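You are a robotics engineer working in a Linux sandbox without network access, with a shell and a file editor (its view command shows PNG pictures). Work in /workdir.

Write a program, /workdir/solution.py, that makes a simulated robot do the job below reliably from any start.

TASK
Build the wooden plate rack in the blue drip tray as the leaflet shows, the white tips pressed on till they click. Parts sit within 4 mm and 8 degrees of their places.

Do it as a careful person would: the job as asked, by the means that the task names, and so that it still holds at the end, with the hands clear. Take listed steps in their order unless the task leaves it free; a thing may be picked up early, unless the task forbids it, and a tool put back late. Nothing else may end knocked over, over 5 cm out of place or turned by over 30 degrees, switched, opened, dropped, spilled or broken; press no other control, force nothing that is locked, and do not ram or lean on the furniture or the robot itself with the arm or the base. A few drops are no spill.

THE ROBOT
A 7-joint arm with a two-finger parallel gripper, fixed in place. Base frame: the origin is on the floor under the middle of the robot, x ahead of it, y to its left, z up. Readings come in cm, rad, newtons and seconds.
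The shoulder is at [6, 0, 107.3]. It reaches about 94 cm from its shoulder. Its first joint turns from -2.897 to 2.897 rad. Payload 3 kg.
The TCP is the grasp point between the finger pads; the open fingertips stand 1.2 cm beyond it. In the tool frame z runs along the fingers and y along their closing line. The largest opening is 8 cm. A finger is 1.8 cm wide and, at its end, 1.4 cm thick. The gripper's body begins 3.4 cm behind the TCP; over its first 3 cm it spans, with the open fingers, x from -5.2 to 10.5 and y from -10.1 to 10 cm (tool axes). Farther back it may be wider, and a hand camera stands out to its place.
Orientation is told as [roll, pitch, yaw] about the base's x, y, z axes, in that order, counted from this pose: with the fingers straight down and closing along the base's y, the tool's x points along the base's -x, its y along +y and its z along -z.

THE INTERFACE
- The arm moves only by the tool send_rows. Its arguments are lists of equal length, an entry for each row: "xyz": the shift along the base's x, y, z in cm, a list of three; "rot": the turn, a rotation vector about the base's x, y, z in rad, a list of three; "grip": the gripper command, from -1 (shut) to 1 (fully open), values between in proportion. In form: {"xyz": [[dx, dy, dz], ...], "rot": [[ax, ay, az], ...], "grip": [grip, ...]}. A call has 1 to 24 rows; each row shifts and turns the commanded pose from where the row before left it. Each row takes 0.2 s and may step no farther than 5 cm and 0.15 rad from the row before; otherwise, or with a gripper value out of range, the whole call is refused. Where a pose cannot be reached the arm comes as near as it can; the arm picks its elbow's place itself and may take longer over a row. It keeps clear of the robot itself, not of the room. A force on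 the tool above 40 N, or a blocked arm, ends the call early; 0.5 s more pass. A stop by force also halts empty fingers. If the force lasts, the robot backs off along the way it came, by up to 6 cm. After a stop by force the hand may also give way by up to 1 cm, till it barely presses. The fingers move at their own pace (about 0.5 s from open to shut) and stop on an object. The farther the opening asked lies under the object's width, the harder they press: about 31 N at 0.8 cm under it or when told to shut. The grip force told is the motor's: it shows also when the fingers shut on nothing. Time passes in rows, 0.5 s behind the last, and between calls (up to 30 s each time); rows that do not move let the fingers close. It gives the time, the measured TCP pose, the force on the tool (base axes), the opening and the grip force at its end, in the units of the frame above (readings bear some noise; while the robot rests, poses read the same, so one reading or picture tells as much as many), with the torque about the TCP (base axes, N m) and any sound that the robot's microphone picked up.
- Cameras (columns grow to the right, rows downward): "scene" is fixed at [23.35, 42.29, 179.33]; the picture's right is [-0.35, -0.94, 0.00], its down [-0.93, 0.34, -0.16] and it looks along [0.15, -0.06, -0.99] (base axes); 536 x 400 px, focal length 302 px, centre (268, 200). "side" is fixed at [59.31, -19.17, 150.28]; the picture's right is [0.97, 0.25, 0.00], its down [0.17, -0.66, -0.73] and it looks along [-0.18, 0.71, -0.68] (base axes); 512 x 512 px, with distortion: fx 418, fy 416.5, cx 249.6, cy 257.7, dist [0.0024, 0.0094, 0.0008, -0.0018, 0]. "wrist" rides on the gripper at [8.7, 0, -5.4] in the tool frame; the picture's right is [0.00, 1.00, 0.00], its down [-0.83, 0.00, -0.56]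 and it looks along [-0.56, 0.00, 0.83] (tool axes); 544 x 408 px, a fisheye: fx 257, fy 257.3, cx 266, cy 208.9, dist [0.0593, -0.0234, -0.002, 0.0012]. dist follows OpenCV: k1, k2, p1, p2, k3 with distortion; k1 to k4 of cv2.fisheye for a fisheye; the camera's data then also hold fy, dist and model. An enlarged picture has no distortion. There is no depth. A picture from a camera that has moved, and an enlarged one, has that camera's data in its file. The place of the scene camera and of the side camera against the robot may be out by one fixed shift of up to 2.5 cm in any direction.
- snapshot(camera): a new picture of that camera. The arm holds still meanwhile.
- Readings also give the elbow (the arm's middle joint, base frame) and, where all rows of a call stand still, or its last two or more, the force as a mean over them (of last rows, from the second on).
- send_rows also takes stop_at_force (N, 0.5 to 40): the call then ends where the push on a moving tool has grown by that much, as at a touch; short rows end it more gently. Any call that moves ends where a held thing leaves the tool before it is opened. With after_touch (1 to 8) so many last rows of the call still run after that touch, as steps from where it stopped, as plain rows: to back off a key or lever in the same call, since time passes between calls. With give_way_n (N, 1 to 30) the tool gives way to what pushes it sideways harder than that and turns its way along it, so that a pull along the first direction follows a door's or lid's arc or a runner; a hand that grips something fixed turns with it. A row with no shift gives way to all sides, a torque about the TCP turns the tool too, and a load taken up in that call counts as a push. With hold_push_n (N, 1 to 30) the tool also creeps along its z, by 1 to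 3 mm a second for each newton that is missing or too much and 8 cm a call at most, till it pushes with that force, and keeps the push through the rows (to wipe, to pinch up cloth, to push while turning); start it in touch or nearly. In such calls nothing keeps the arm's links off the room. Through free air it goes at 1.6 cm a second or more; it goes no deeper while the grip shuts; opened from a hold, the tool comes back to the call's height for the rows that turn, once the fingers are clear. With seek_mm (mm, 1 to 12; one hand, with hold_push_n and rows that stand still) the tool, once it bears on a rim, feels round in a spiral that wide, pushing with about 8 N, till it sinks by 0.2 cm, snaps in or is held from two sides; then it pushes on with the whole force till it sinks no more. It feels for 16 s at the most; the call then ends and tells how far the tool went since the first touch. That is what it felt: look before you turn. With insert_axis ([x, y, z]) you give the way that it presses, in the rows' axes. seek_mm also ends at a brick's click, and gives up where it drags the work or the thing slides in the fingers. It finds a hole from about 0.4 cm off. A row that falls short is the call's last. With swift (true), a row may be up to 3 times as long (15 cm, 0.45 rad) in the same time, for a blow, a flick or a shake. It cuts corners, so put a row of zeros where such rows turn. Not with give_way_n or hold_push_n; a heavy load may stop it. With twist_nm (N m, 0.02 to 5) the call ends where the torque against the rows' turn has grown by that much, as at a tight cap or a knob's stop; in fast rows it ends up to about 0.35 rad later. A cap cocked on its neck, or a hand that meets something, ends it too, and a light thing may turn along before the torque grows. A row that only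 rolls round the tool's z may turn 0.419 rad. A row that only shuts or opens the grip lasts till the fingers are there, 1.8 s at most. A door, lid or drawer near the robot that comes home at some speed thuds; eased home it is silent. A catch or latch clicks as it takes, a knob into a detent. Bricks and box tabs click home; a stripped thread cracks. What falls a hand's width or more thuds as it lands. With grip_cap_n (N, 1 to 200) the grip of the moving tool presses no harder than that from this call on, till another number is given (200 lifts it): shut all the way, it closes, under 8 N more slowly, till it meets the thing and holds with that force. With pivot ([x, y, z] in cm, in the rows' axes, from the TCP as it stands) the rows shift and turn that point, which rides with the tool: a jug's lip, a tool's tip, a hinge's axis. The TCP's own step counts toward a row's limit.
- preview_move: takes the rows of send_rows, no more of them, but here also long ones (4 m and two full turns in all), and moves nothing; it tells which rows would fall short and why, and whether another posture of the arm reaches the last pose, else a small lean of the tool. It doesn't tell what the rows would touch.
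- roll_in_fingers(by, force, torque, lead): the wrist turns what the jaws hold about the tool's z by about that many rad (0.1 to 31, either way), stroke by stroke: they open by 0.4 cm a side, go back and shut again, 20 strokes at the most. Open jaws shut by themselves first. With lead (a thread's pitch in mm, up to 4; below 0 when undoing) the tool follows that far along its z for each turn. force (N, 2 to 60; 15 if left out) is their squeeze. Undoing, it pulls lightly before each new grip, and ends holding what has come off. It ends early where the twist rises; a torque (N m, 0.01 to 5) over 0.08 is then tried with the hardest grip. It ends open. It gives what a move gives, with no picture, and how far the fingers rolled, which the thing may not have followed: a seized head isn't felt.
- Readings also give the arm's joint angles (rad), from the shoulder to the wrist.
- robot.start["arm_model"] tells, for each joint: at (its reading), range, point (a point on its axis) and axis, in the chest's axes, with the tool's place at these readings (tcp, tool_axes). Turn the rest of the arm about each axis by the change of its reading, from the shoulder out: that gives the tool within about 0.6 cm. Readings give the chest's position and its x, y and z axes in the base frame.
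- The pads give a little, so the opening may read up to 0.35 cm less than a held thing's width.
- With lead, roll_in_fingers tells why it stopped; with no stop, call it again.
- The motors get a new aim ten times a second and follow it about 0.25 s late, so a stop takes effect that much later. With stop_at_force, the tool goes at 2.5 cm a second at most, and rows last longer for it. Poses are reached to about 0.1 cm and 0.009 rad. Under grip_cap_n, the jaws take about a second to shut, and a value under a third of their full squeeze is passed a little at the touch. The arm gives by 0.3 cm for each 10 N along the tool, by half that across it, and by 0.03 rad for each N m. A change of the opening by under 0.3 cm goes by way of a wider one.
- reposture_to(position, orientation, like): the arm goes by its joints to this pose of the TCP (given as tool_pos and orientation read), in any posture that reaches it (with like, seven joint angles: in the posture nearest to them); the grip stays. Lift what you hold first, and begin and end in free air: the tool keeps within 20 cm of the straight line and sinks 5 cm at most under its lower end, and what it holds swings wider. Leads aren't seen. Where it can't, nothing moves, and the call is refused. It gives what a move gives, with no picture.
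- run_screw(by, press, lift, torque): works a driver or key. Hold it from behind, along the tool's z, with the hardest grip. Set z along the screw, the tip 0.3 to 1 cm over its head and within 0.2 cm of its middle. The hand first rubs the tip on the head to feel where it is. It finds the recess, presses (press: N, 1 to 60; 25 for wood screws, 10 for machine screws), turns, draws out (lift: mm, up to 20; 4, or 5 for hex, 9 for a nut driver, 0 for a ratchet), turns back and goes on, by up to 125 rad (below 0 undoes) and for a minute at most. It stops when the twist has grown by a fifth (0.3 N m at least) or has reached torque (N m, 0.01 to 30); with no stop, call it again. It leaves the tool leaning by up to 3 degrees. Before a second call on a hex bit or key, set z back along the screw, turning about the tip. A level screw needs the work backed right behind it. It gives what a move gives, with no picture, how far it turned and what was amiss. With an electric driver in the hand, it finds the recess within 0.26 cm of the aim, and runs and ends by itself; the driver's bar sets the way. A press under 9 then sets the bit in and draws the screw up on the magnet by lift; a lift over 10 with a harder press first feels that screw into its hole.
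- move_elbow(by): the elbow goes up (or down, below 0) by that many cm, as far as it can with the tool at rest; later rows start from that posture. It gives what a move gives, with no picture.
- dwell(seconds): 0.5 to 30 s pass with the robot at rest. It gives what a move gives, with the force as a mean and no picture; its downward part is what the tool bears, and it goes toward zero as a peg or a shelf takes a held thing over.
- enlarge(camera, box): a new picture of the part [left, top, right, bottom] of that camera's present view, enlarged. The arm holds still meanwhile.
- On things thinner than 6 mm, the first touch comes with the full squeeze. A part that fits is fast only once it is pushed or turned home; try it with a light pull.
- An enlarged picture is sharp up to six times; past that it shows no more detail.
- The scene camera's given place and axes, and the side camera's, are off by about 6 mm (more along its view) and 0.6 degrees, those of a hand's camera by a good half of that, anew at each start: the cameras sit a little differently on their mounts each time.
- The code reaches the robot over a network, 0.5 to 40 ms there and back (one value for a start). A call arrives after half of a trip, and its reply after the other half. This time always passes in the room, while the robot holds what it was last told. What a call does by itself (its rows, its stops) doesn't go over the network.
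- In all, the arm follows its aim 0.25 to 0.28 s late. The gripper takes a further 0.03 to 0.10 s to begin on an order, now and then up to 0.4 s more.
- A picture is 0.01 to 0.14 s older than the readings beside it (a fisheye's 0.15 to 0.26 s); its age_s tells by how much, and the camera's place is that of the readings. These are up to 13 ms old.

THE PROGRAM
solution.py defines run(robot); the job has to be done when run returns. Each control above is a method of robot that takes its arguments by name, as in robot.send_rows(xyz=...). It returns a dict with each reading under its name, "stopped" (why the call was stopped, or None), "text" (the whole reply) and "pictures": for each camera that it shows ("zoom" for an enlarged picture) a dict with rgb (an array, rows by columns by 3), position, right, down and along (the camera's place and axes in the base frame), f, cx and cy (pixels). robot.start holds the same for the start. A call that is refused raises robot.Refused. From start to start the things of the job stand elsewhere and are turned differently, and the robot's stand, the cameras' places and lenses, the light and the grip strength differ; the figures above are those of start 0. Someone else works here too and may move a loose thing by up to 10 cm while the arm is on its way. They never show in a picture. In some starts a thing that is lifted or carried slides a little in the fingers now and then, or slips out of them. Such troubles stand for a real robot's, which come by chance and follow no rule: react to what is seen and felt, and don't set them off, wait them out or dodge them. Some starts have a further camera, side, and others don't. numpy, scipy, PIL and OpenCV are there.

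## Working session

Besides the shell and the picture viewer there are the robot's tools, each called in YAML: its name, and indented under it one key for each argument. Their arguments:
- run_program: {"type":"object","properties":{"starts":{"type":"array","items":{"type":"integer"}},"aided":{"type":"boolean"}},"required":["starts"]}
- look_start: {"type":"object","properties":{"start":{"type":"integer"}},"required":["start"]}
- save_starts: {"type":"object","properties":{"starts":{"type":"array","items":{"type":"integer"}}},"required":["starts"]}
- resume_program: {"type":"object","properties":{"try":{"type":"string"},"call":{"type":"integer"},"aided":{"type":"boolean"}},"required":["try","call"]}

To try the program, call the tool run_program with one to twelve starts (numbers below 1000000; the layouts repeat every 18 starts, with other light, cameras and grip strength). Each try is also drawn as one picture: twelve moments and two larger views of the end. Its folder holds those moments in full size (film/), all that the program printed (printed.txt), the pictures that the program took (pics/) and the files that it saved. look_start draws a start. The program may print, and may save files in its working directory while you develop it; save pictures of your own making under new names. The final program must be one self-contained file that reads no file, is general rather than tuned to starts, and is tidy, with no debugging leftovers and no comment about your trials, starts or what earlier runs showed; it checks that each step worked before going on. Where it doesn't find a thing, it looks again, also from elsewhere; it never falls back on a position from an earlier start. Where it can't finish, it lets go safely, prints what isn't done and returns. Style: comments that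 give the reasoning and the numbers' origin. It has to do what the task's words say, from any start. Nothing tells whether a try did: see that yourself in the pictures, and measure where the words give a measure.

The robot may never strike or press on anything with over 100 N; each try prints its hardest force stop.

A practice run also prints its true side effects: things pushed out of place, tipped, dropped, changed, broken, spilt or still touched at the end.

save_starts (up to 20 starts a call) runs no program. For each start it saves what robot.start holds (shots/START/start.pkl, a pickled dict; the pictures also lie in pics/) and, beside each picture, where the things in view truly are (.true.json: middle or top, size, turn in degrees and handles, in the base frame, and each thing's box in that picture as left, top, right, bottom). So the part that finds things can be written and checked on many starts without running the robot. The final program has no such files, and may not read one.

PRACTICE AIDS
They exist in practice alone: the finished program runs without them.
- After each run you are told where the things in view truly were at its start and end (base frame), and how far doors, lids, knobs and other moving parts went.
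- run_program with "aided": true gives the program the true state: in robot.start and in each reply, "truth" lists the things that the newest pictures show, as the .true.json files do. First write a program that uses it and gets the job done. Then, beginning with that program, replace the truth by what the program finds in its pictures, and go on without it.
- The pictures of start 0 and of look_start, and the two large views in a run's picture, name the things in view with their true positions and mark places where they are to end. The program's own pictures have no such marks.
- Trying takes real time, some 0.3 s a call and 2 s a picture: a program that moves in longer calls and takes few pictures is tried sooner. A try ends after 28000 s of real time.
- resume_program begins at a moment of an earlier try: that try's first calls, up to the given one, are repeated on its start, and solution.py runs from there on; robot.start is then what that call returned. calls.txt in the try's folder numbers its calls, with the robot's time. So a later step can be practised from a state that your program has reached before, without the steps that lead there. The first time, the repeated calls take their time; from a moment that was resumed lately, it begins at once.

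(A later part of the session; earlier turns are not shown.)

```bash
cd /workdir && cat src/d_view.py src/e_fit.py src/f_find.py
```

```text
# ---------------------------------------------------------------------------------------------
# Pictures

def colours(rgb):
    """Brightness, redness and yellowness as log ratios: light and colour cast only shift them."""
    r, g, b = np.moveaxis(np.log(np.asarray(rgb, np.float32) + 8), -1, 0)
    return np.stack([(r + g + b) / 3, r - g, g - b], -1)


def camera_pose(picture):
    axes = np.stack([picture["right"], picture["down"], picture["along"]], 1)
    return Pose(picture["position"], Rotation.from_matrix(axes).as_matrix())


class Mount:
    """The hand camera in the tool frame: as the robot tells it, and as calibrated."""

    SPREAD = (0.4, 0.4, 0.5, 0.008, 0.008, 0.008)  # how far off it may sit, by the data sheet

    def __init__(self, tool, picture):
        self.told = self.true = tool.inv() * camera_pose(picture)
        self.doubt = 0.45  # how far off the hand may show in a picture

    def error(self):
        off = self.told.inv() * self.true
        return np.concatenate([off.p, rotvec(off.R)])


class View:
    """A picture with its camera. That of the hand camera follows the mount's calibration."""

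    def __init__(self, picture, mount=None, tcp=None, opening=0.0):
        self.picture, self.mount, self.opening = picture, mount, opening
        self.colours = cv2.GaussianBlur(colours(picture["rgb"]), (0, 0), 0.8)
        self.fixed = camera_pose(picture)
        if mount:
            # The camera's axes are told ten times more finely than the tool's orientation.
            self.tool = Pose(tcp, self.fixed.R @ mount.told.R.T)

    @property
    def camera(self):
        return self.tool * self.mount.true if self.mount else self.fixed

    def project(self, points, camera=None):
        return to_pixels(self.picture, (camera or self.camera).local(points))

    def shows(self, points):
        """Which points lie in the picture and not behind the hand."""
        height, width = self.colours.shape[:2]
        local = self.camera.local(points)
        u, v = to_pixels(self.picture, local).T
        seen = (u > 3) & (u < width - 4) & (v > 3) & (v < height - 4)
        seen &= local[:, 2] > 0.5 * np.linalg.norm(local, axis=1)  # the fisheye ends at 60 degrees
        if self.mount:
            fingers, body = hand_solids(self.opening)
            points, eye = self.tool.local(points), self.mount.true.p
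            # Only sight lines that lean toward the fingers by over 40 degrees can meet the hand.
            low = np.flatnonzero(seen & (eye[0] - points[:, 0] > 0.84 * (points[:, 2] - eye[2])))
            for solid in fingers + body[:1]:
                seen[low] &= ~blocked(eye, points[low], solid, self.mount.doubt)
        return seen

    def sample(self, pixels):
        pixels = pixels.astype(np.float32)
        return cv2.remap(self.colours, pixels[..., 0], pixels[..., 1], cv2.INTER_CUBIC,
                         borderMode=cv2.BORDER_REPLICATE)


def to_pixels(picture, local):
    x, y, z = np.moveaxis(local, -1, 0)
    if picture.get("model") == "fisheye":
        r = np.hypot(x, y) + 1e-9
        a = np.arctan2(r, z)
        scale = a * (1 + sum(k * a ** (2 * i + 2) for i, k in enumerate(picture["dist"]))) / r
    else:
        scale = 1 / np.maximum(z, 1e-3)
    return np.stack([picture["cx"] - 0.5 + picture["f"] * x * scale,
                     picture["cy"] - 0.5 + picture.get("fy", picture["f"]) * y * scale], -1)


class Chart:
    """A level grid on which pictures are laid out as if seen from straight above."""

    def __init__(self, frame, half_x, half_y, cell):
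        self.frame, self.cell = frame, cell
        self.xs, self.ys = np.arange(-half_x, half_x, cell), np.arange(-half_y, half_y, cell)

    def points(self, height):
        x, y = np.meshgrid(self.xs, self.ys)
        return self.frame(np.stack([x, y, 0 * x + height], -1))

    def cells(self, points):
        return (self.frame.local(points)[..., :2] - (self.xs[0], self.ys[0])) / self.cell

    def shade(self, things, eye, height):
        """Where the things show when the view from eye is laid out at this height."""
        mask = np.zeros((len(self.ys), len(self.xs)), np.uint8)
        for corners in [c for thing in things for c in thing.corners().reshape(-1, 8, 3)]:
            stretch = (eye[2] - self.frame.p[2] - height) / np.maximum(eye[2] - corners[:, 2:], 1.0)
            outline = np.rint(self.cells(eye + (corners - eye) * stretch)).astype(np.int32)
            cv2.fillConvexPoly(mask, cv2.convexHull(outline), 1)
        return cv2.dilate(mask, np.ones((3, 3), np.uint8)) > 0

    def lay(self, views, height, known=()):
        """The colours at this height over the frame, and where a view shows them past known things."""
        points = self.points(height)
        total, weights = 0.0, 1e-12
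        for view in views:
            rays = view.camera.p - points
            # Near and steep views count far more: they are sharper, and less is hidden in them.
            weight = (rays[..., 2] / (rays ** 2).sum(-1)) ** 4 * 1e6
            weight = weight * view.shows(points.reshape(-1, 3)).reshape(weight.shape)
            weight = weight * ~self.shade(known, view.camera.p, height)
            total = total + view.sample(view.project(points)) * weight[..., None]
            weights = weights + weight
        return (total / weights[..., None]).astype(np.float32), weights > 1e-9

    def pose_at(self, column, row, yaw=0.0):
        return self.frame * flat(self.xs[0] + column * self.cell, self.ys[0] + row * self.cell, 0, yaw)


def rough_tray(view, frame, half):
    """The blue patch that is most like the tray, at the frame's height: (likeness, pose) or None."""
    chart = Chart(frame, half, half, 0.4)
    image, seen = chart.lay([view], 1.0)
    outlines, best = [], None
    for limit in (-0.45, -0.33, -0.22, -0.12):  # glare and colour cast make the blue paler
        patches = ((image[..., 1] + image[..., 2] < limit) & seen).astype(np.uint8)
        patches = cv2.morphologyEx(patches, cv2.MORPH_OPEN, np.ones((2, 2), np.uint8))
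        outlines += cv2.findContours(patches, cv2.RETR_EXTERNAL, cv2.CHAIN_APPROX_SIMPLE)[0]
    for outline in outlines:
        (column, row), sides, angle = cv2.minAreaRect(outline)
        long, short = max(sides) * chart.cell, min(sides) * chart.cell
        if short < 9:
            continue
        scale = np.sqrt(30.6 * 20.6 / (long * short))
        filled = cv2.contourArea(outline) / (sides[0] * sides[1])
        likeness = filled - abs(np.log(long / short / (30.6 / 20.6))) - abs(np.log(scale))
        if best is None or likeness > best[0]:
            best = likeness, chart.pose_at(column - 0.5, row - 0.5, np.radians(angle + 90 * (sides[0] < sides[1])))
    return best


# ---------------------------------------------------------------------------------------------
# Fitting edge models to pictures

def visible_edges(thing, view, others):
    """The thing's edge points (in its frame) that nothing hides in this view, and their directions."""
    eye = view.camera.p
    points, along = thing.edges(thing.pose.local(eye))
    world = thing.pose(points)
    seen = view.shows(world)
    for other in others:
        if other is not thing and seen.any() and other.may_hide(eye, world[seen]):
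            margin = -0.08 if other is thing.home or other.kind == "tray" else 0.06
            for solid in other.solids:
                seen &= ~blocked(other.pose.local(eye), other.pose.local(world), solid, margin)
    if len(thing.solids) > 1 and thing.kind != "tray":
        for solid in thing.solids:
            seen &= ~blocked(thing.pose.local(eye), points, solid, -0.15)
    return points[seen], along[seen]


class Profiles:
    """How strong an edge the picture has at each distance across each point of a model's edges."""

    STEP = 0.5  # px

    def __init__(self, thing, view, others, reach):
        self.thing, self.view = thing, view
        self.points, along = visible_edges(thing, view, others)
        if len(self.points) < 6:
            self.points = self.points[:0]
            return
        self.start = view.project(thing.pose(self.points))
        along = unit(view.project(thing.pose(self.points + 0.01 * along)) - self.start)
        self.across = along[:, ::-1] * (-1, 1)
        self.scale = np.linalg.norm(self.slopes(), axis=1)  # px to a cm
        # An enlarged picture is the blurrier the more it is enlarged.
        self.blur = float(np.clip(view.picture["f"] / 900, 1, 2))
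        n = int(min(reach * self.scale.max(), 90) / self.STEP + 8 * self.blur)
        self.offsets = np.arange(-n, n + 1) * self.STEP
        lines = self.start[:, None] + self.offsets[:, None] * self.across[:, None]
        values = np.mean([view.sample(lines + k * self.blur * along[:, None]) for k in (-1.5, 0, 1.5)], 0)
        change = gaussian_filter1d(values, self.blur, axis=1, order=1) * self.blur / self.STEP
        # The tray's own shading is as strong as its outline, so only its colour counts.
        strength = (np.abs(change[..., 1] + change[..., 2]) * 0.5 if thing.kind == "tray"
                    else np.linalg.norm(change * (1, 2, 1.5), axis=2))
        self.raw = strength
        # A change of 1.5 % a pixel is about what grain and the wood's figure give.
        self.strength = strength ** 2 / (strength ** 2 + 0.02 ** 2)
        self.peaks = (strength >= np.roll(strength, 1, 1)) & (strength > np.roll(strength, -1, 1))
        self.peaks[:, [0, -1]] = False

    def slopes(self):
        """How each point moves across its edge in the picture as it moves in the world."""
        world, camera = self.thing.pose(self.points), self.view.camera
        here = self.view.project(world, camera)
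        return np.stack([((self.view.project(world + 0.01 * axis, camera) - here) * self.across).sum(1) / 0.01
                         for axis in np.eye(3)], 1)

    def jacobian(self, frame, slopes):
        arms = self.thing.pose(self.points) - frame.p
        return np.hstack([slopes @ frame.R, np.cross(arms, slopes) @ frame.R])

    def misses(self, width):
        """For each point: the way in px to its likeliest edge within about width cm, and its weight."""
        now = ((self.view.project(self.thing.pose(self.points)) - self.start) * self.across).sum(1)
        window = np.maximum(width * self.scale, 1.2 * self.blur)
        merit = self.peaks * self.strength * np.exp(-0.5 * ((self.offsets - now[:, None]) / window[:, None]) ** 2)
        best = np.clip(merit.argmax(1), 1, len(self.offsets) - 2)
        rows = np.arange(len(best))
        a, b, c = (self.raw[rows, best + k] for k in (-1, 0, 1))
        found = self.offsets[best] + self.STEP * np.clip(0.5 * (a - c) / np.minimum(a - 2 * b + c, -1e-9), -1, 1)
        miss = found - now
        return miss, merit[rows, best] / (1 + (2 * miss / window) ** 2)


class Freedom:
    """Things that may shift and turn together, by about `spread` along and about a frame's axes."""

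    def __init__(self, things, frame, spread):
        self.things, self.frame, self.spread = things, frame, np.array(spread, float)
        self.moved = {t for thing in things for t in thing.family()}
        self.gone = np.zeros(6)

    def step(self, by):
        moved = self.frame.nudged(by)
        for thing in self.moved:
            thing.pose = moved * (self.frame.inv() * thing.pose)
        self.frame, self.gone = moved, self.gone + by


def search(freedom, views, others):
    """Tries a grid of steps in the three freest directions, so that the fit starts on the right edges."""
    size = max(np.linalg.norm(t.corners() - freedom.frame.p, axis=1).max() for t in freedom.things)
    travel = 2 * freedom.spread * (1, 1, 1, size, size, size)
    axes = np.argsort(-travel)[:3]
    counts = np.clip(np.ceil(travel[axes] / 0.08), 0, 9).astype(int)
    steps = np.zeros((np.prod(2 * counts + 1), 6))
    steps[:, axes] = np.array(list(itertools.product(*[np.arange(-n, n + 1) / max(n, 1) for n in counts])))
    likely = -0.01 * (steps ** 2).sum(1)
    steps *= 2 * freedom.spread
    pitch = (travel[axes] / np.maximum(counts, 1)).max()
    total, count = 0.0, 0
    for thing, view in itertools.product(freedom.things, views):
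        edges = Profiles(thing, view, others, 1.5 * travel.max())
        if len(edges.points):
            soft = max(0.4 * pitch * np.median(edges.scale), 0.7) / edges.STEP
            ridge = gaussian_filter1d(edges.strength * edges.peaks, soft, axis=1) * 2.5 * soft
            ridge = np.minimum(ridge, 1)
            moves = edges.jacobian(freedom.frame, edges.slopes()).astype(np.float32) @ steps.T.astype(np.float32)
            index = np.clip(np.rint(moves / edges.STEP).astype(np.int32) + ridge.shape[1] // 2, 0, ridge.shape[1] - 1)
            total, count = total + np.take_along_axis(ridge, index, 1).sum(0), count + len(ridge)
    if count:
        freedom.step(steps[np.argmax(total / count + likely)])


def fit(freedoms, views, others, mount=None, widths=(0.15, 0.08, 0.04, 0.03)):
    """Least squares on the edges, in ever narrower windows; with a mount, that is fitted too.

    Returns for each thing the share of its visible edge points that lie on an edge, and their number.
    """
    things = list(dict.fromkeys(t for f in freedoms for t in f.things))
    spread = np.concatenate([f.spread for f in freedoms] + [Mount.SPREAD] * bool(mount))
    free = spread > 0
    edges = [Profiles(t, v, others, 3 * widths[0]) for t in things for v in views]
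    edges = [e for e in edges if len(e.points)]
    for width in np.repeat(widths, 2) if edges else ():
        rows, misses = [], []
        for e in edges:
            slopes = e.slopes()
            miss, weight = e.misses(width)
            # Neighbouring points err alike, so each counts as good to only 1 px and 0.3 mm.
            weight = np.sqrt(weight) / np.hypot(e.blur, 0.03 * e.scale)
            blocks = [e.jacobian(f.frame, slopes) * (e.thing in f.moved) for f in freedoms]
            if mount:
                blocks.append(-e.jacobian(e.view.camera, slopes))
            rows.append(np.hstack(blocks)[:, free] * weight[:, None])
            misses.append(miss * weight)
        gone = np.concatenate([f.gone for f in freedoms] + ([mount.error()] if mount else []))
        step = np.zeros(len(spread))
        step[free] = np.linalg.lstsq(np.vstack(rows + [np.diag(1 / spread[free])]),
                                     np.concatenate(misses + [-gone[free] / spread[free]]), rcond=None)[0]
        for k, freedom in enumerate(freedoms):
            freedom.step(step[6 * k:6 * k + 6])
        if mount:
            mount.true = mount.true.nudged(step[-6:])
    weights = {t: np.concatenate([e.misses(0.08)[1] for e in edges if e.thing is t] + [[]]) for t in things}
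    return {t: (w.mean() if len(w) else 0.0, len(w)) for t, w in weights.items()}


def scan_along(thing, views, others):
    """Slides a bar along itself, and turns a foot end for end, to where it matches best.

    Its long edges match at any such pose, and its holes at each pitch, so a fit can't do this.
    """
    start = thing.pose
    axis = start.R[:, thing.solids[0][1].argmax()]

    def score(pose):
        thing.pose = pose
        edges = [Profiles(thing, view, others, 0.4) for view in views]
        # Only what a shift moves across counts: holes, pins and ends.
        return sum((e.misses(0.2)[1] - 0.4) @ (np.abs(unit(e.slopes()) @ axis) > 0.3) for e in edges if len(e.points))

    poses = [start.shifted(shift * axis) * flat(0, 0, 0, turn) for shift in np.arange(-10.5, 10.6, 0.125)
             for turn in ((0, np.pi) if thing.kind == "foot" else (0,))]
    thing.pose = start
    other = np.array([thing.gone_from(pose) > 0.3 for pose in poses])
    # A hole has some 25 edge points; another pose has to explain a good part of one more.
    scores = np.array([score(pose) for pose in poses]) - 8 * other
    thing.pose = start
    note("scan", thing.kind, scores[~other].max(), scores[other].max())
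    if other[scores.argmax()]:
        thing.move_to(poses[scores.argmax()])


def on_bench(thing, shift, turn, helpers=()):
    """The freedom of a thing that stands on something level."""
    turn *= thing.kind not in ROUND or thing.quarters > 0
    return Freedom([thing, *helpers], flat(*thing.pose(thing.middle * UP), thing.pose.yaw), (shift, shift, 0, 0, 0, turn))


def locate(freedom, views, others):
    """Search, then fit. Returns the share of edge points that match, and their number."""
    search(freedom, views, others)
    scores = np.array(list(fit([freedom], views, others).values()))
    count = scores[:, 1].sum()
    return scores[:, 0] @ scores[:, 1] / max(count, 1), count


# ---------------------------------------------------------------------------------------------
# Finding things

def ramp(values, low, high):
    return np.clip((values - low) / (high - low), 0, 1)


# How well a colour, taken against the bench's, suits a part. Beech is about 0.09 redder than
# the bench, and white is 0.25 less red and yellow together.
def wooden(c):
    return ramp(c[..., 1], 0.015, 0.065) * ramp(c[..., 2], 0.36, 0.28)  # but no yellow cloth


def whitish(c):
    tint = c[..., 1] + c[..., 2]
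    return ramp(tint, -0.04, -0.15) * ramp(tint, -0.6, -0.42) * ramp(c[..., 0], -0.35, -0.15)


def blue(c):
    return ramp(c[..., 1] + c[..., 2], -0.3, -0.5)


def bright(c):
    return np.clip(c[..., 0], -0.7, 0.15) / 0.7 * (np.abs(c[..., 1] + c[..., 2]) < 0.15)


def pale_wood(c):
    """A dowel is far redder and yellower than the bench, and a little brighter and yellower than a stand."""
    return np.clip(2 * np.maximum(c[..., 0], -0.35) + 8 * (c[..., 1] + c[..., 2]), 0, 1.8) * (c[..., 2] < 0.3)


def bare(c):
    return (np.abs(c[..., 1]) < 0.045) & (np.abs(c[..., 2]) < 0.1) & (c[..., 1] + c[..., 2] > -0.13)


def slab_pattern(half_x, half_y):
    """A rectangle that has the colour, between four strips that lack it."""
    def regions(x, y):
        x, y = np.abs(x) - half_x, np.abs(y) - half_y
        return [((x < -0.1) & (y < -0.1), 1.0),
                ((np.abs(x - 0.9) < 0.5) & (y < 0), -0.5), ((np.abs(y - 0.9) < 0.5) & (x < 0), -0.5)]
    return regions


def round_pattern(*bands):
    return lambda x, y: [((np.hypot(x, y) >= low) & (np.hypot(x, y) < high), w) for low, high, w in bands]


def leaflet_pattern(x, y):
    """The white margin along the leaflet's lower edge, with none before it or beside it."""
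    along = np.abs(x) < 21.3
    return [(along & (y > 0.2) & (y < 1.4), 1.0), (along & (y < -0.3) & (y > -1.5), -0.7),
            (~along & (np.abs(x) < 24) & (y > 0) & (y < 1.4), -0.3)]


# Kind: the height of what is looked for, its colour, its pattern, its reach, and the turns to try.
HALF_TURN = np.radians(np.arange(0, 180, 2.0))
PATTERNS = {
    "tray": (1.0, blue, slab_pattern(15.3, 10.3), 20.0, HALF_TURN),
    "stand": (STAND_H, wooden, slab_pattern(4.2, 6.8), 9.5, HALF_TURN[::2]),
    "rail": (RAIL_H, wooden, slab_pattern(14.3, 1.1), 16.0, HALF_TURN),
    "foot": (FOOT_H, wooden, slab_pattern(1.0, 9.85), 11.5, HALF_TURN),
    "dowel": (0.5, pale_wood, slab_pattern(0.49, DOWEL_H / 2), 6.0, HALF_TURN[::2]),  # these two as they lie
    "peg": (0.5, wooden, slab_pattern(0.49, PEG_H / 2), 7.6, HALF_TURN[::2]),
    "tip": (1.1, whitish, round_pattern((0, 0.7, 1.0), (1.4, 2.2, -1.3)), 2.4, [0.0]),
    "cup": (CUP_H, bright, round_pattern((0, 2.2, -1.0), (2.45, 2.85, 1.0)), 3.0, [0.0]),
    "leaflet": (0.0, whitish, leaflet_pattern, 24.5, np.radians(np.arange(-30, 31, 1.5))),
}


def candidates(kind, chart, views, bench, known, count):
    """The poses on the chart that best match the kind's pattern, each with its likeness (up to 1)."""
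    height, colour, regions, reach, turns = PATTERNS[kind]
    image, seen = chart.lay(views, height, [t for t in known if t.kind not in ("tray", "ring")])
    values = (colour(image - bench.colour) * seen).astype(np.float32)
    n = int(reach / chart.cell)
    x, y = np.meshgrid(*[np.arange(-n, n + 1) * chart.cell] * 2)
    scores = []
    for turn in turns:
        c, s = np.cos(turn), np.sin(turn)
        kernel = sum(mask * weight / mask.sum() for mask, weight in regions(c * x + s * y, c * y - s * x))
        scores.append(cv2.filter2D(values, -1, kernel.astype(np.float32), borderType=cv2.BORDER_CONSTANT))
    best, which = np.max(scores, 0), np.argmax(scores, 0)
    if bench.plain is not None and kind == "tip":  # cloths and the leaflet have white patches too
        best *= ramp(bench.read(bench.plain, chart.points(0)), 0.1, 0.7)
    found = []
    for _ in range(count):
        row, column = np.unravel_index(best.argmax(), best.shape)
        found.append((min(best[row, column], 1.0), chart.pose_at(column, row, turns[which[row, column]])))
        cv2.circle(best, (int(column), int(row)), int(1.8 / chart.cell), -1.0, -1)
    return found


def find(kind, bench, views, others):
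    """The best thing of this kind on the bench that is none of the others, and its merit."""
    best = None, 0.0
    for likeness, pose in candidates(kind, bench.chart, views, bench, others, 6):
        if likeness <= best[1]:
            break
        # Only its hole and its pins tell which way round a foot lies.
        for turn in (0.0, np.pi) if kind == "foot" else (0.0,):
            lean = Pose(R=rot((-LEAFLET_LEAN * (kind == "leaflet"), 0, 0)))
            thing = Thing(kind, pose * flat(0, 0, 0, turn) * lean)
            share, count = locate(on_bench(thing, 0.25, 0.012), views, others)
            if count >= 10 and likeness * share > best[1]:
                best = thing, likeness * share
    return best


class Bench:
    """The bench's colour, and a map of where its top is free of anything but the job's parts."""

    def __init__(self, tray, views):
        self.top = tray.pose.p[2]
        self.chart = Chart(tray.pose * flat(0, -2, 0), 58, 33, 0.25)
        image, seen = Chart(self.chart.frame, 28, 16, 0.5).lay(views, 0.0, [tray])
        self.colour = np.median(image[seen], 0)
        self.room = self.plain = None

    def map(self, views, things):
        """Notes for each cell how far it is to the bench's edge, the leaflet or a cloth."""
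        parts = [t for t in things if t.kind != "leaflet"]
        image, seen = self.chart.lay(views, 0.0, parts)
        hidden = np.any([self.chart.shade(parts, view.camera.p, 0.0) for view in views], 0)
        free = np.where(seen, bare(image - self.colour), hidden).astype(np.uint8)
        self.plain = cv2.blur(free.astype(np.float32), (21, 21))
        # Specks as small as a tip are no clutter, and neither is the hem round a known part.
        free = cv2.morphologyEx(free, cv2.MORPH_OPEN, cv2.getStructuringElement(cv2.MORPH_ELLIPSE, (7, 7)))
        free = cv2.morphologyEx(free, cv2.MORPH_CLOSE, cv2.getStructuringElement(cv2.MORPH_ELLIPSE, (15, 15)))
        labels = cv2.connectedComponents(free)[1]
        free = labels == labels[len(labels) // 2, labels.shape[1] // 2]
        self.room = cv2.distanceTransform(np.pad(free, 1).astype(np.uint8), cv2.DIST_L2, 3)[1:-1, 1:-1] * self.chart.cell

    def covered(self, things):
        """The cells under these things."""
        return self.chart.shade(things, self.chart.frame.p + 1e4 * UP, 0.0)

    def gaps(self, cells):
        """How far each cell is from the nearest of these."""
        return cv2.distanceTransform((~cells).astype(np.uint8), cv2.DIST_L2, 3) * self.chart.cell

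    def read(self, grid, points):
        column, row = np.moveaxis(np.rint(self.chart.cells(points)).astype(int), -1, 0)
        return grid[np.clip(row, 0, len(grid) - 1), np.clip(column, 0, grid.shape[1] - 1)]


def brightness_along(thing, views, others, heights):
    """The median brightness on a rod's axis at these heights, wherever it shows."""
    found = []
    for view in views:
        points = thing.pose(np.outer(heights, UP))
        seen = view.shows(points)
        for other in others:
            if other is not thing and other.kind in ("dowel", "peg", "cup"):
                seen &= ~blocked(other.pose.local(view.camera.p), other.pose.local(points), other.solids[0], 0.1)
        found += list(view.sample(view.project(points)[None])[0, seen])
    return np.median(found, 0) if found else np.full(3, np.nan)
```

```bash
cd /workdir && cat src/g_plan.py
```

```text
# ---------------------------------------------------------------------------------------------
# Choosing grips

WIDTHS = {"foot": 2.0, "rail": 2.2, "dowel": 1.0, "peg": 1.0, "tip": 1.6, "cup": 5.6,
          "ring": 0.4}  # the fingers go inside the ring, which takes them up to 2.2 apart
# Leaning the hand outward lengthens the reach by about 2 cm for each 0.1 rad.
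TILTS = (0.0, 0.12, -0.12, 0.25, -0.25, 0.38, -0.38, 0.5, -0.5, 0.62, -0.62, 0.75)


class Grip:
    """The tool's pose in a part's frame, the width that it closes on, and how much it is disliked."""

    def __init__(self, point, yaw, tilt, width, cost=0.0, floor=None, span=None):
        self.pose = hand_pose(point, yaw, tilt)
        if floor is not None:  # the fingertips' lowest corner stays at this height
            self.pose.p[2] = floor + 1.2 * np.cos(tilt) + 0.9 * abs(np.sin(tilt))
        self.width, self.cost = width, cost + 4 * abs(tilt) + 0.5 * (tilt != 0)
        self.span = span or width  # what the open fingers have to straddle


SHUT = Grip((0, 0, 0), 0, 0, 0.0)  # for pressing with the fingertips


def off_centre(by):
    """The cost of holding a bar off its centre of mass, where it may swing in the fingers."""
    return 12.0 + abs(by) if by else 0.0


def lying_grips(kind, quarters):
    """The ways to hold a part that has rolled over: from above and across it."""
    rest = rolled(kind, quarters)
    half = np.abs(rest.R @ SOLIDS[kind][0][1])
    along = half[:2].argmax()
    if kind in RODS:
        # A rod's weight is nothing to the pads, so its very end will do if no more of it is free.
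        # The fingertips pass 0.36 under its axis.
        end, floor, tilts = half[along], 0.13, TILTS + (0.69,)
        offsets = [(0, 1)] + [(s * by, cost) for s in (-1, 1) for by, cost in ((end - 1.2, 0), (end / 2, 1), (end, 12))]
    else:
        floor, tilts = 0.35, TILTS
        offsets = [(by, off_centre(by)) for by in ((0, 2, -2, 4, -4) if kind == "rail" else (-1.8, 2.8, -3.6, 4.8))]
    found = [Grip(np.eye(3)[along] * by, along * np.pi / 2 + turn, tilt, 2 * half[1 - along], cost, floor)
             for by, cost in offsets for turn in (0, np.pi) for tilt in tilts]
    if kind in RODS:
        # The closing fingers square a rod up, so one that lies across the reach can be taken askew.
        found += [Grip((0, 0, 0), np.pi / 2 + turn + skew, tilt, 1.0, 8 + 8 * abs(skew), floor,
                       span=1.0 / np.cos(skew) + 2.1 * abs(np.tan(skew)))
                  for skew in (-0.9, -0.45, 0.45, 0.9) for turn in (0, np.pi) for tilt in TILTS if abs(tilt) < 0.4]
    for grip in found:
        grip.pose = rest.inv() * grip.pose
    return found


@functools.lru_cache(None)
def grips(kind, quarters):
    """All ways to hold a kind of part, the best first."""
    if quarters:
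        return sorted(lying_grips(kind, quarters), key=lambda grip: grip.cost)
    found, width = [], WIDTHS[kind]
    for tilt in TILTS:
        if kind == "foot":
            # The fingertips must stay over the tray's wall, which stands 1.2 over its floor.
            found += [Grip((0, y, 0), yaw, tilt, width, off_centre(y), floor=1.42)
                      for y in (0, -2, 2, -4, 4, -6) for yaw in (np.pi / 2, -np.pi / 2)]
            # The middle pin is over the foot's centre of mass and can be held from any side.
            # The back pin is the last resort for a foot that is otherwise out of reach.
            # Closed along the foot, the pads keep that pin from tipping by their shape.
            found += [Grip((0, y, 0), yaw, tilt, 0.8, cost, floor=FOOT_H + 0.15)
                      for yaw in np.radians(np.arange(0, 360, 15))
                      for y, cost in ((FRONT_PIN_Y, 2.0), (BACK_PIN_Y, 26 + 8 * abs(np.sin(yaw))))]
        elif kind == "rail":
            found += [Grip((x, 0, 0), 0, tilt, width, off_centre(x), floor=0.35) for x in (0, 2, -2, 4, -4, 6, -6)]
        elif kind == "tip":
            found.append(Grip((0, 0, 0), 0, tilt, width, floor=0.2))
        elif kind == "ring":
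            found.append(Grip((0, 0, 0), 0, tilt, width, 10 * abs(tilt), floor=TRAY_FLOOR + 0.18))
        else:
            height = {"dowel": DOWEL_H - 1.4, "peg": PEG_H - SPIGOT_H - 1.0, "cup": CUP_H - 1.1}[kind]
            found.append(Grip((0, 0, height), 0, tilt, width))
    return sorted(found, key=lambda grip: grip.cost)


def alike(kind, pose):
    """The poses in which a part is just the same as in this one."""
    if kind in RODS and quarters_of(kind, pose):  # the same side stays up; a dowel's ends are alike
        return [pose] + [pose * Pose(UP * DOWEL_H, rot((0, np.pi, 0)))] * (kind == "dowel")
    turns = 24 if kind in ROUND else 2 if kind == "rail" else 1
    return [pose * flat(0, 0, 0, 2 * np.pi * k / turns) for k in range(turns)]


def is_fair(hand):
    """True if the hand tilts by 0.93 rad at most and its closing line is about level.

    Beyond that the wrist nears its joints' ends, and the forearm comes low.
    """
    return hand.R[2, 2] < -0.6 and abs(hand.R[2, 1]) < 0.35


class Site:
    """What is in the hand's way round one place."""

    def __init__(self, arm, bench, things, part, pose, reserve):
        self.arm, self.bench, self.part, self.reserve = arm, bench, part, reserve
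        # The ring takes the tray along, and all that stands in it.
        along, change = part.home.family() if part.kind == "ring" else [], pose * part.pose.inv()
        points = np.vstack([change(t.points()) if t in along else t.points() for t in things if t is not part])
        apart = np.linalg.norm((points - pose.p)[:, :2], axis=1)
        self.points = points[apart < 14 + 1.5 * part.size + 0.8 * (points[:, 2] - bench.top)]

    def judge(self, hand, grip, part_pose):
        """The cost of this pose of the hand (inf if it won't do), and the opening to use there.

        All things stand on the bench, so a hand that is clear here is also clear straight above.
        """
        if not is_fair(hand):
            return np.inf, None
        high = Pose((*hand.p[:2], self.bench.top + 26), hand.R)
        slack = min(self.arm.slack(hand), self.arm.slack(high) + 0.5)
        if slack < 0.4 + 2 * self.reserve or not self.arm.can_twist(hand, 0.1 + self.reserve / 2):
            return np.inf, None
        local = hand.local(self.points)
        own = hand.local(part_pose(surface(self.part.kind)))
        body = hand_solids(0)[1]
        free = min(min(distance_to(local, s), distance_to(own, s) + 0.2) for s in body)
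        corners = hand(corners_of(body))
        free = min(free, corners[:, 2].min() - self.bench.top - 0.6)
        if free < 0.15 + self.reserve:
            return np.inf, None
        cost = 1.5 * max(1.6 - free, 0) + 0.6 * max(3.0 - slack, 0) + 0.15 * abs(self.arm.twist(hand))
        low = corners[corners[:, 2] < self.bench.top + 3]
        cost += 3 * (self.bench.read(self.bench.room, low) == 0).any()  # a cloth may lie there
        local = local[(np.abs(local[:, 0]) < 2.0) & (np.abs(local[:, 1]) < 8)]
        best = np.inf, None
        for play in (0.9, 0.6, 0.4, 0.25):
            opening = min(grip.span + 2 * play, 8.0)
            # The fingers sweep all the way from this opening to the part.
            fingers = hand_solids(opening)[0] + hand_solids(grip.width)[0]
            gap = min(play, min(distance_to(local, s) for s in fingers))
            if gap >= self.reserve - 0.15:
                best = min(best, (cost + 3 * max(0.6 - gap, 0) + 0.3 * (0.9 - play), opening))
        return best

    def best(self, grip, pose):
        """The cheapest (cost, hand, opening) for this grip on the part at this pose."""
        found = np.inf, None, None
        for same in alike(self.part.kind, pose):
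            cost, opening = self.judge(same * grip.pose, grip, same)
            if cost < found[0]:
                found = cost, same * grip.pose, opening
        return found


def choose_grip(kind, stops, limit=np.inf):
    """The cheapest grip that serves at all stops, each a (site, pose of the part).

    Returns its cost, the grip, and the hand and the opening at the first stop.
    """
    best = limit, None, None, None
    for grip in grips(kind, quarters_of(kind, stops[0][1])):
        cost, first = grip.cost, None
        for site, pose in stops:
            if cost < best[0]:
                extra, *hand_and_opening = site.best(grip, pose)
                cost, first = cost + extra, first or hand_and_opening
        if cost < best[0]:
            best = cost, grip, *first
    return best
```

```bash
cd /workdir && cat src/h_eyes.py
```

```text
# ---------------------------------------------------------------------------------------------
# What is where

# The share of a model's edge points that lie on an edge is 0.4 to 0.9 where the thing is, and
# under 0.25 on other things. A find's merit is that share times its pattern's likeness.
MATCH = 0.33
MERIT = dict.fromkeys(PATTERNS, 0.2) | {"cup": 0.15, "tray": 0.12, "tip": 0.1}
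LOOSE = ("stand", "rail", "foot", "cup", "tip")


def matches(thing, share, count):
    """The cup has the bench's colour, so less of its outline shows."""
    return count >= 12 and share >= (0.23 if thing.kind == "cup" else MATCH)


class Scene:
    """The things on the bench, as far as the hand camera has shown them."""

    def __init__(self, robot, arm):
        self.robot, self.arm = robot, arm
        self.mount = Mount(arm.pose, robot.start["pictures"]["wrist"])
        self.things, self.lost = [], []
        self.tray = self.ring = self.bench = None
        self.surveys = 0

    def all(self, *kinds):
        return [t for t in self.things if t.kind in kinds]

    def snapshot(self):
        picture = self.robot.snapshot(camera="wrist")["pictures"]["wrist"]
        return View(picture, self.mount, self.arm.pose.p, self.arm.width)

    def enlarge(self, points):
        """An enlarged picture of the square round these points."""
        whole = self.robot.start["pictures"]["wrist"]
        size = np.array(whole["rgb"].shape[1::-1])
        pixels = np.clip(to_pixels(whole, (self.arm.pose * self.mount.true).local(points)), 0, size)
        half = np.clip(np.ptp(pixels, axis=0).max() / 2, 45, size[1] / 2)
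        middle = np.clip((pixels.min(0) + pixels.max(0)) / 2, half, size - half)
        corners = [int(v) for v in (*(middle - half), *(middle + half))]
        picture = self.robot.enlarge(camera="wrist", box=corners)["pictures"]["zoom"]
        return View(picture, self.mount, self.arm.pose.p, self.arm.width)

    def station(self, target, height, tilt=0.3, twist=0.0):
        """The hand's pose from which the camera, this high over the target, looks at it."""
        pose = hand_pose((0, 0, 0), self.arm.bearing(target) + twist, tilt)
        camera = pose * self.mount.true
        pose = pose.shifted(target + camera.R[:, 2] * height / camera.R[2, 2] - camera.p)
        while (self.arm.slack(pose) < 3 or not self.clears_leaflet(pose)) and self.arm.radius(pose.p) > 40:
            pose = pose.shifted(-self.arm.outward(pose.p))
        return pose

    def clears_leaflet(self, hand):
        """The leaflet is the one thing that is too tall to pass over."""
        arm = self.arm
        solids = sum(hand_solids(arm.opening), [])
        if arm.held:
            load = arm.seat(corners_of(arm.held.solids))
            solids.append(box(*np.stack([load.min(0), load.max(0)], 1).ravel()))
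        return all(distance_to(hand.local(t.points()[::3]), solid) > 1.0
                   for t in self.all("leaflet") for solid in solids)

    def fly(self, goal, by_way_of=None):
        """Goes to rest at a pose that is high over all things, as the present one or by_way_of is."""
        arm = self.arm
        stops = arm.detour(by_way_of or arm.pose, goal, self.clears_leaflet)
        # The arm follows 0.25 s late and so cuts corners: it is to be clear before it turns off.
        stops = [by_way_of] + stops if by_way_of else stops[1:]
        if not arm.move(*stops, rest=3):
            raise Trouble(f"the arm was stopped on its way ({arm.reply['stopped']})")

    def view_from(self, pose):
        self.fly(pose)
        return self.snapshot()

    def sight_tray(self):
        """The tray's rough pose: from the first pictures, else by looking round."""
        arm, pictures = self.arm, self.robot.start["pictures"]
        # As a first guess, the bench is some 30 cm under the hand.
        level = flat(*arm.shoulder[:2], arm.pose.p[2] - 31)
        views = [View(pictures["wrist"], self.mount, arm.pose.p, arm.width), View(pictures["scene"])]
        sightings = sorted(filter(None, (rough_tray(v, level, 110) for v in views)), key=lambda s: -s[0])
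        aims = [s[1].p for s in sightings] + [
            (level * flat(0, 0, 0, arm.bearing(arm.pose.p) + turn))((70, 0, 0)) for turn in (0, -0.7, -1.4, 0.7)]
        for aim in aims:
            view = self.view_from(self.station(aim, 42))
            seen = rough_tray(view, flat(*aim), 50)
            if seen and seen[0] > 0.3:
                if np.linalg.norm(seen[1].p - aim) > 8:
                    view = self.view_from(self.station(seen[1].p, 42))
                    seen = rough_tray(view, flat(*seen[1].p), 40) or seen
                pose = seen[1]
                return view, pose * flat(0, 0, 0, np.pi * (pose.R[:, 1] @ arm.outward(pose.p) < 0))
        raise Trouble("the tray is not to be seen")

    def fit_tray(self, rough, views):
        """Fits the tray, and roughly the camera's mount, to views from all round."""
        # The sight lines to the tray's middle meet at about its true height.
        across, aims, turns = [0.01 * np.eye(3)], [0.01 * (rough.p + UP)], [0.0]
        for view in views:
            seen = rough_tray(view, flat(*rough.p), 30)
            if seen and seen[0] > 0.4:
                way = unit(seen[1].p + UP - view.camera.p)
                across.append(np.eye(3) - np.outer(way, way))
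                aims.append(across[-1] @ view.camera.p)
                turns.append(wrap(2 * (seen[1].yaw - rough.yaw)) / 2)
        start = flat(*np.linalg.solve(sum(across), sum(aims)) - UP, rough.yaw + np.median(turns))
        results = []
        for rise in (0.0, -1.5, 1.5, -3.0, 3.0):
            tray, self.mount.true = Thing("tray", start.raised(rise)), self.mount.told
            for mount, widths in ((None, (1.2, 0.9, 0.6)), (self.mount, (0.6, 0.4)), (self.mount, (0.25, 0.15, 0.08))):
                share = fit([Freedom([tray], tray.pose, (1, 1, 1, 0, 0, 0.05))], views, [], mount, widths)[tray][0]
            results.append((share, tray, self.mount.true))
        share, tray, self.mount.true = max(results, key=lambda result: result[0])
        note("tray", [(r[0], r[1].pose.p[2]) for r in results], self.mount.error())
        if share < 0.5:
            raise Trouble("the tray's outline does not fit")
        return tray

    def survey(self):
        """Finds the bench's height, calibrates the camera and finds all parts."""
        self.mount.true, self.mount.doubt = self.mount.told, 0.45
        first, rough = self.sight_tray()
        aside = (0, 4, -4)[self.surveys % 3]  # after a failed survey it looks from elsewhere
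        self.surveys += 1
        views = [first] + [self.view_from(self.station(rough((x, aside - 2, 0)), 38)) for x in (-28, 28)]
        views += [self.view_from(self.station(rough((aside, -12, 1)), 30, tilt, twist))
                  for twist, tilt in ((-1.5, 0.45), (1.5, 0.45), (3.0, 0.1))]
        tray = self.tray = self.fit_tray(rough, views)
        self.mount.doubt = 0.2
        rings = [Thing("ring", tray.pose * flat(0, 0, 0, turn) * flat(0, RING_Y, 0)) for turn in (0, np.pi)]
        shares = [locate(on_bench(ring, 0.05, 0), views, [tray])[0] for ring in rings]
        tray.pose = tray.pose * flat(0, 0, 0, np.pi * np.argmax(shares))
        self.ring = Thing("ring", tray.pose * flat(0, RING_Y, 0), tray)
        self.things, self.bench = [tray, self.ring], Bench(tray, views)

        for kind in ("leaflet", "stand", "stand", "rail", "rail", "foot", "foot", "cup"):
            self.add(kind, views)
        self.calibrate()
        for thing, shift in itertools.product(self.all("tray", "leaflet", *LOOSE), (0.6, 0.15)):
            self.measure(thing, views, shift)
        self.fill_stands(views)
        for foot in self.all("foot"):
            scan_along(foot, views, self.things)
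        self.bench.map(views, self.things)
        for _ in range(2):
            self.add("tip", views)

    def add(self, kind, views):
        """Finds one more thing of a kind; if need be in further pictures, which join the views."""
        refuted = []
        for x, y in ((None, None), (-32, 10), (32, 10), (-22, -18), (22, -18), (0, 5)):
            if x is not None:
                views.append(self.view_from(self.station(self.tray.pose((x, y, 0)), 36, 0.15)))
            for _ in range(3):
                thing, merit = find(kind, self.bench, views, self.things + refuted)
                note("find", kind, merit)
                if merit < MERIT[kind]:
                    break
                if kind != "tip" or self.confirm(thing):
                    return self.things.append(thing)
                refuted.append(thing)
        if kind != "leaflet":
            raise Trouble(f"a {kind} is not to be seen")

    def confirm(self, thing):
        """Measures a small thing in a close-up. False if it is something else."""
        self.fly(self.station(thing.pose.p, 28, 0.25))
        view = self.enlarge(thing.pose([(x, y, 1) for x in (-2.5, 2.5) for y in (-2.5, 2.5)]))
        share, count = self.measure(thing, [view], 0.3)
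        note("confirm", thing.kind, thing.pose.p, share, count)
        return share > 0.48 and count >= 12

    def calibrate(self):
        """Fits the camera's mount to close-ups of a rail's holes, taken from four sides."""
        rails = self.all("rail")
        aim = min((r.pose.p for r in rails), key=lambda p: np.linalg.norm(p - self.tray.pose.p))
        near = aim + [(x, y, 2) for x in (-10, 10) for y in (-10, 10)]
        views = []
        for twist, tilt in ((3.0, 0.1), (1.5, 0.45), (0.0, 0.0), (-1.5, 0.45)):
            self.fly(self.station(aim, 27, tilt, twist))
            views.append(self.enlarge(near))
        level = Freedom(rails + [self.tray], self.tray.pose, (0, 0, 0.5, 0, 0, 0))
        each = [on_bench(t, 0.5, 0.03) for t in rails] + [on_bench(self.tray, 0.5, 0.03, [self.ring])]
        scores = fit([level] + each, views, self.things, self.mount, (0.2, 0.12, 0.08, 0.04, 0.03, 0.03))
        if max(scores[rail][0] for rail in rails) < 0.45:
            raise Trouble("the hand camera's calibration does not fit")
        self.bench.top = self.tray.pose.p[2]
        for thing in self.things:
            thing.pose = thing.pose.raised(self.bench.top - thing.pose.p[2])
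        self.bench.chart.frame.p[2] = self.bench.top

    def fill_stands(self, views):
        """Notes the rods in the stands' holes. The two darkest are the pegs."""
        rods = [Thing("dowel", stand.pose * flat(*hole), stand)
                for stand in self.all("stand") for hole in HOLES["stand"]]
        shades = [brightness_along(rod, views, rods, np.arange(4, 8.2, 0.5))[0] for rod in rods]
        for rank, k in enumerate(np.argsort(shades)):
            self.things.append(Thing("peg" if rank < 2 else "dowel", rods[k].pose, rods[k].home))
            rods[k].settle_on(None)

    def measure(self, thing, views, shift=0.15):
        """Fits a standing thing's pose near where it was. If it does not match, it keeps the old one."""
        old = thing.pose
        # The tray's own outline is soft; its ring and the parts in it have sharper edges.
        helpers = [t for t in thing.family() if thing is self.tray and t.kind in ("ring", "foot", "rail")]
        share, count = locate(on_bench(thing, shift, 0.6 * shift / thing.size, helpers), views, self.things)
        if not matches(thing, share, count):
            thing.move_to(old)
        return share, count

    def measure_well(self, thing, views):
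        """measure, with a wider search too: a narrow one can lock on a shadow beside an edge."""
        near, pose = self.measure(thing, views, 0.1), thing.pose
        wide = self.measure(thing, views, 0.28)
        if wide[0] > near[0] + 0.05 and wide[1] >= 30:
            return wide
        thing.move_to(pose)
        return near

    def follow(self, thing, views):
        """Finds a loose thing anew within 13 cm of where it was. True if it is found."""
        kind, old = thing.kind, thing.pose
        others = [t for t in self.things if t not in thing.family()]
        half = 13 + PATTERNS[kind][3]
        chart = Chart(flat(*old.p[:2], self.bench.top), half, half, 0.4 if kind == "tray" else 0.2)
        best = MERIT[kind], None
        for likeness, pose in candidates(kind, chart, views, self.bench, others, 12):
            if likeness <= best[0] or np.linalg.norm((pose.p - old.p)[:2]) > 13:
                continue
            # The patterns are the same turned half round, so the nearer way is taken.
            thing.move_to(pose * flat(0, 0, 0, np.pi * (pose.R[:, 0] @ old.R[:, 0] < 0)))
            share, count = self.measure(thing, views, 0.6 if kind == "tray" else 0.25)
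            if matches(thing, share, count) and likeness * share > best[0]:
                best = likeness * share, thing.pose
        thing.move_to(best[1] or old)
        if best[1] and kind in BARS:
            scan_along(thing, views, self.things)
            self.measure(thing, views)
        return bool(best[1])

    def refresh(self, view):
        """Checks the loose things that the view shows well. Returns those that were moved or are gone."""
        changed = []
        for thing in [t for t in self.all("tray", *LOOSE) if t.home is None and t is not self.arm.held]:
            ray = thing.pose(thing.middle) - view.camera.p
            if thing.quarters or np.linalg.norm(ray) > 42 or not view.shows(thing.corners()).any():
                continue
            old = thing.pose
            share, count = self.measure(thing, [view], 0.1)
            whole = count > 0.55 * len(thing.edges(old.local(view.camera.p))[0])
            if matches(thing, share, count) or not whole:
                thing.move_to(old)  # measuring is left to a look that is aimed at the thing
            else:
                self.follow(thing, [view])
                changed.append(thing)
        return changed

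    # ----- lost parts

    def lose(self, part):
        part.settle_on(None)
        self.things.remove(part)
        self.lost.append(part)

    def free_holes(self, *kinds):
        """Each hole in these kinds of things that holds no rod, as (host, place in the host)."""
        return [(host, hole) for host in self.all(*kinds) for hole in HOLES[host.kind]
                if all(np.linalg.norm(rod.pose.p - host.pose(hole)) > 1 for rod in self.all(*RODS))]

    def resting_poses(self, part, views, middle):
        """Where a fallen part's pattern shows round a point. Yields (likeness, quarters, is level, pose)."""
        kind, half = part.kind, 16 + PATTERNS[part.kind][3]
        sides = {"foot": (0, 1, 3), "rail": (0, 1, 2, 3), "dowel": (1,), "peg": (1, 3)}.get(kind, (0,))
        sizes = np.abs(rolled(kind, sides[0]).R @ part.solids[0][1])
        known = [t for t in self.things if kind != "dowel" or t.kind != "stand"]
        # It lies on the bench or on a stand, or has come down with one end on something.
        for rise in (0.0, 0.7, 1.4, 2.1, STAND_H) if kind in RODS + BARS else (0.0,):
            chart = Chart(flat(*middle[:2], self.bench.top + rise), half, half, 0.2)
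            level = rise in (0, STAND_H)
            lean = np.eye(3)[sizes[:2].argmin()] * np.arcsin(rise / sizes.max())
            for likeness, ground in candidates(kind, chart, views, self.bench, known, 3 if kind in BARS else 6):
                ground = ground.raised(TRAY_FLOOR * (rise == 0 and self.in_tray(ground.p)))
                for side, sign in itertools.product(sides, (0,) if level else (-1, 1)):
                    yield likeness, side, level, ground * Pose(R=rot(sign * lean)) * rolled(kind, side)

    def in_tray(self, point):
        return (np.abs(self.tray.pose.local(point)[:2]) < (15, 10)).all()

    def settle(self, part, views, level):
        """Fits a fallen part closely. A level one may turn out to lean, if that matches clearly better."""
        if part.kind in BARS:
            scan_along(part, views, self.things)
        match, pose = locate(on_bench(part, 0.15, 0.01), views, self.things), part.pose
        if part.kind not in RODS + BARS:
            return match
        axis, turn = pose.R[:, part.solids[0][1].argmax()], 0.4 / part.size
        frame = flat(*part.centre, np.arctan2(axis[1], axis[0]))
        for spread in ((0.1, 0.2, 0.5, 0, turn, 0), (0.2, 0.2, 0.2, 0.1 * (part.kind in BARS), turn / 4, turn / 2)):
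            freedom = Freedom([part], frame, spread)
            free, frame = locate(freedom, views, self.things), freedom.frame
        if free[0] - 0.08 > match[0] - 0.08 * (not level):
            return free[0] - 0.08, free[1]
        part.pose = pose
        return match[0] - 0.08 * (not level), match[1]

    def guesses(self, part, views, middle):
        """Fits the part in turn to each way in which it may have come to rest. Yields the match and its home."""
        if part.kind in RODS:
            seats = self.free_holes(*HOLES)
        else:
            seats = [(peg, SHOULDER) for peg in self.all("peg") if part.kind == "tip" and not peg.riders]
        for host, seat in seats:
            part.pose = host.pose * flat(*seat)
            yield locate(on_bench(part, 0.1, 0), views, self.things), host
            if host.kind == "stand":  # it may also stand loose beside the hole
                part.pose = host.pose * flat(*seat[:2], STAND_H)
                locate(on_bench(part, 1.2, 0), views, self.things)
                yield locate(on_bench(part, 0.1, 0), views, self.things), host
        best = {}  # for each side that may be up, level and leaning: the merit and the pose
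        for likeness, side, level, pose in self.resting_poses(part, views, middle):
            merit = best.get((side, level), (0.1,))[0]
            if likeness > merit:
                part.pose = pose
                share, _ = locate(on_bench(part, 0.3, 0.25 / part.size), views, self.things)
                if likeness * share > merit:
                    best[side, level] = likeness * share, part.pose
        for (_, level), (merit, part.pose) in best.items():
            note("  start", _, level, merit, part.centre)
            if merit > 0.7 * max(merit for merit, _ in best.values()):
                yield self.settle(part, views, level), self.tray if self.in_tray(part.centre) else None

    def seek(self, part, views, middle):
        """Sets a lost part to where these views of the bench round a point show it. True if they do."""
        last, best = part.pose, (5.0, None, None)
        for (share, count), home in self.guesses(part, views, middle):
            note("guess", share, count, part.quarters, part.centre, part.pose.R[2])
            # Each edge point that matches speaks for a guess, and each that doesn't against it.
            evidence = (share - 0.4) * count
            if evidence > best[0] and share > 0.45 and count >= 40:
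                best = evidence, part.pose, home
        part.pose = best[1] or last
        part.settle_on(best[2])
        return bool(best[1])
```

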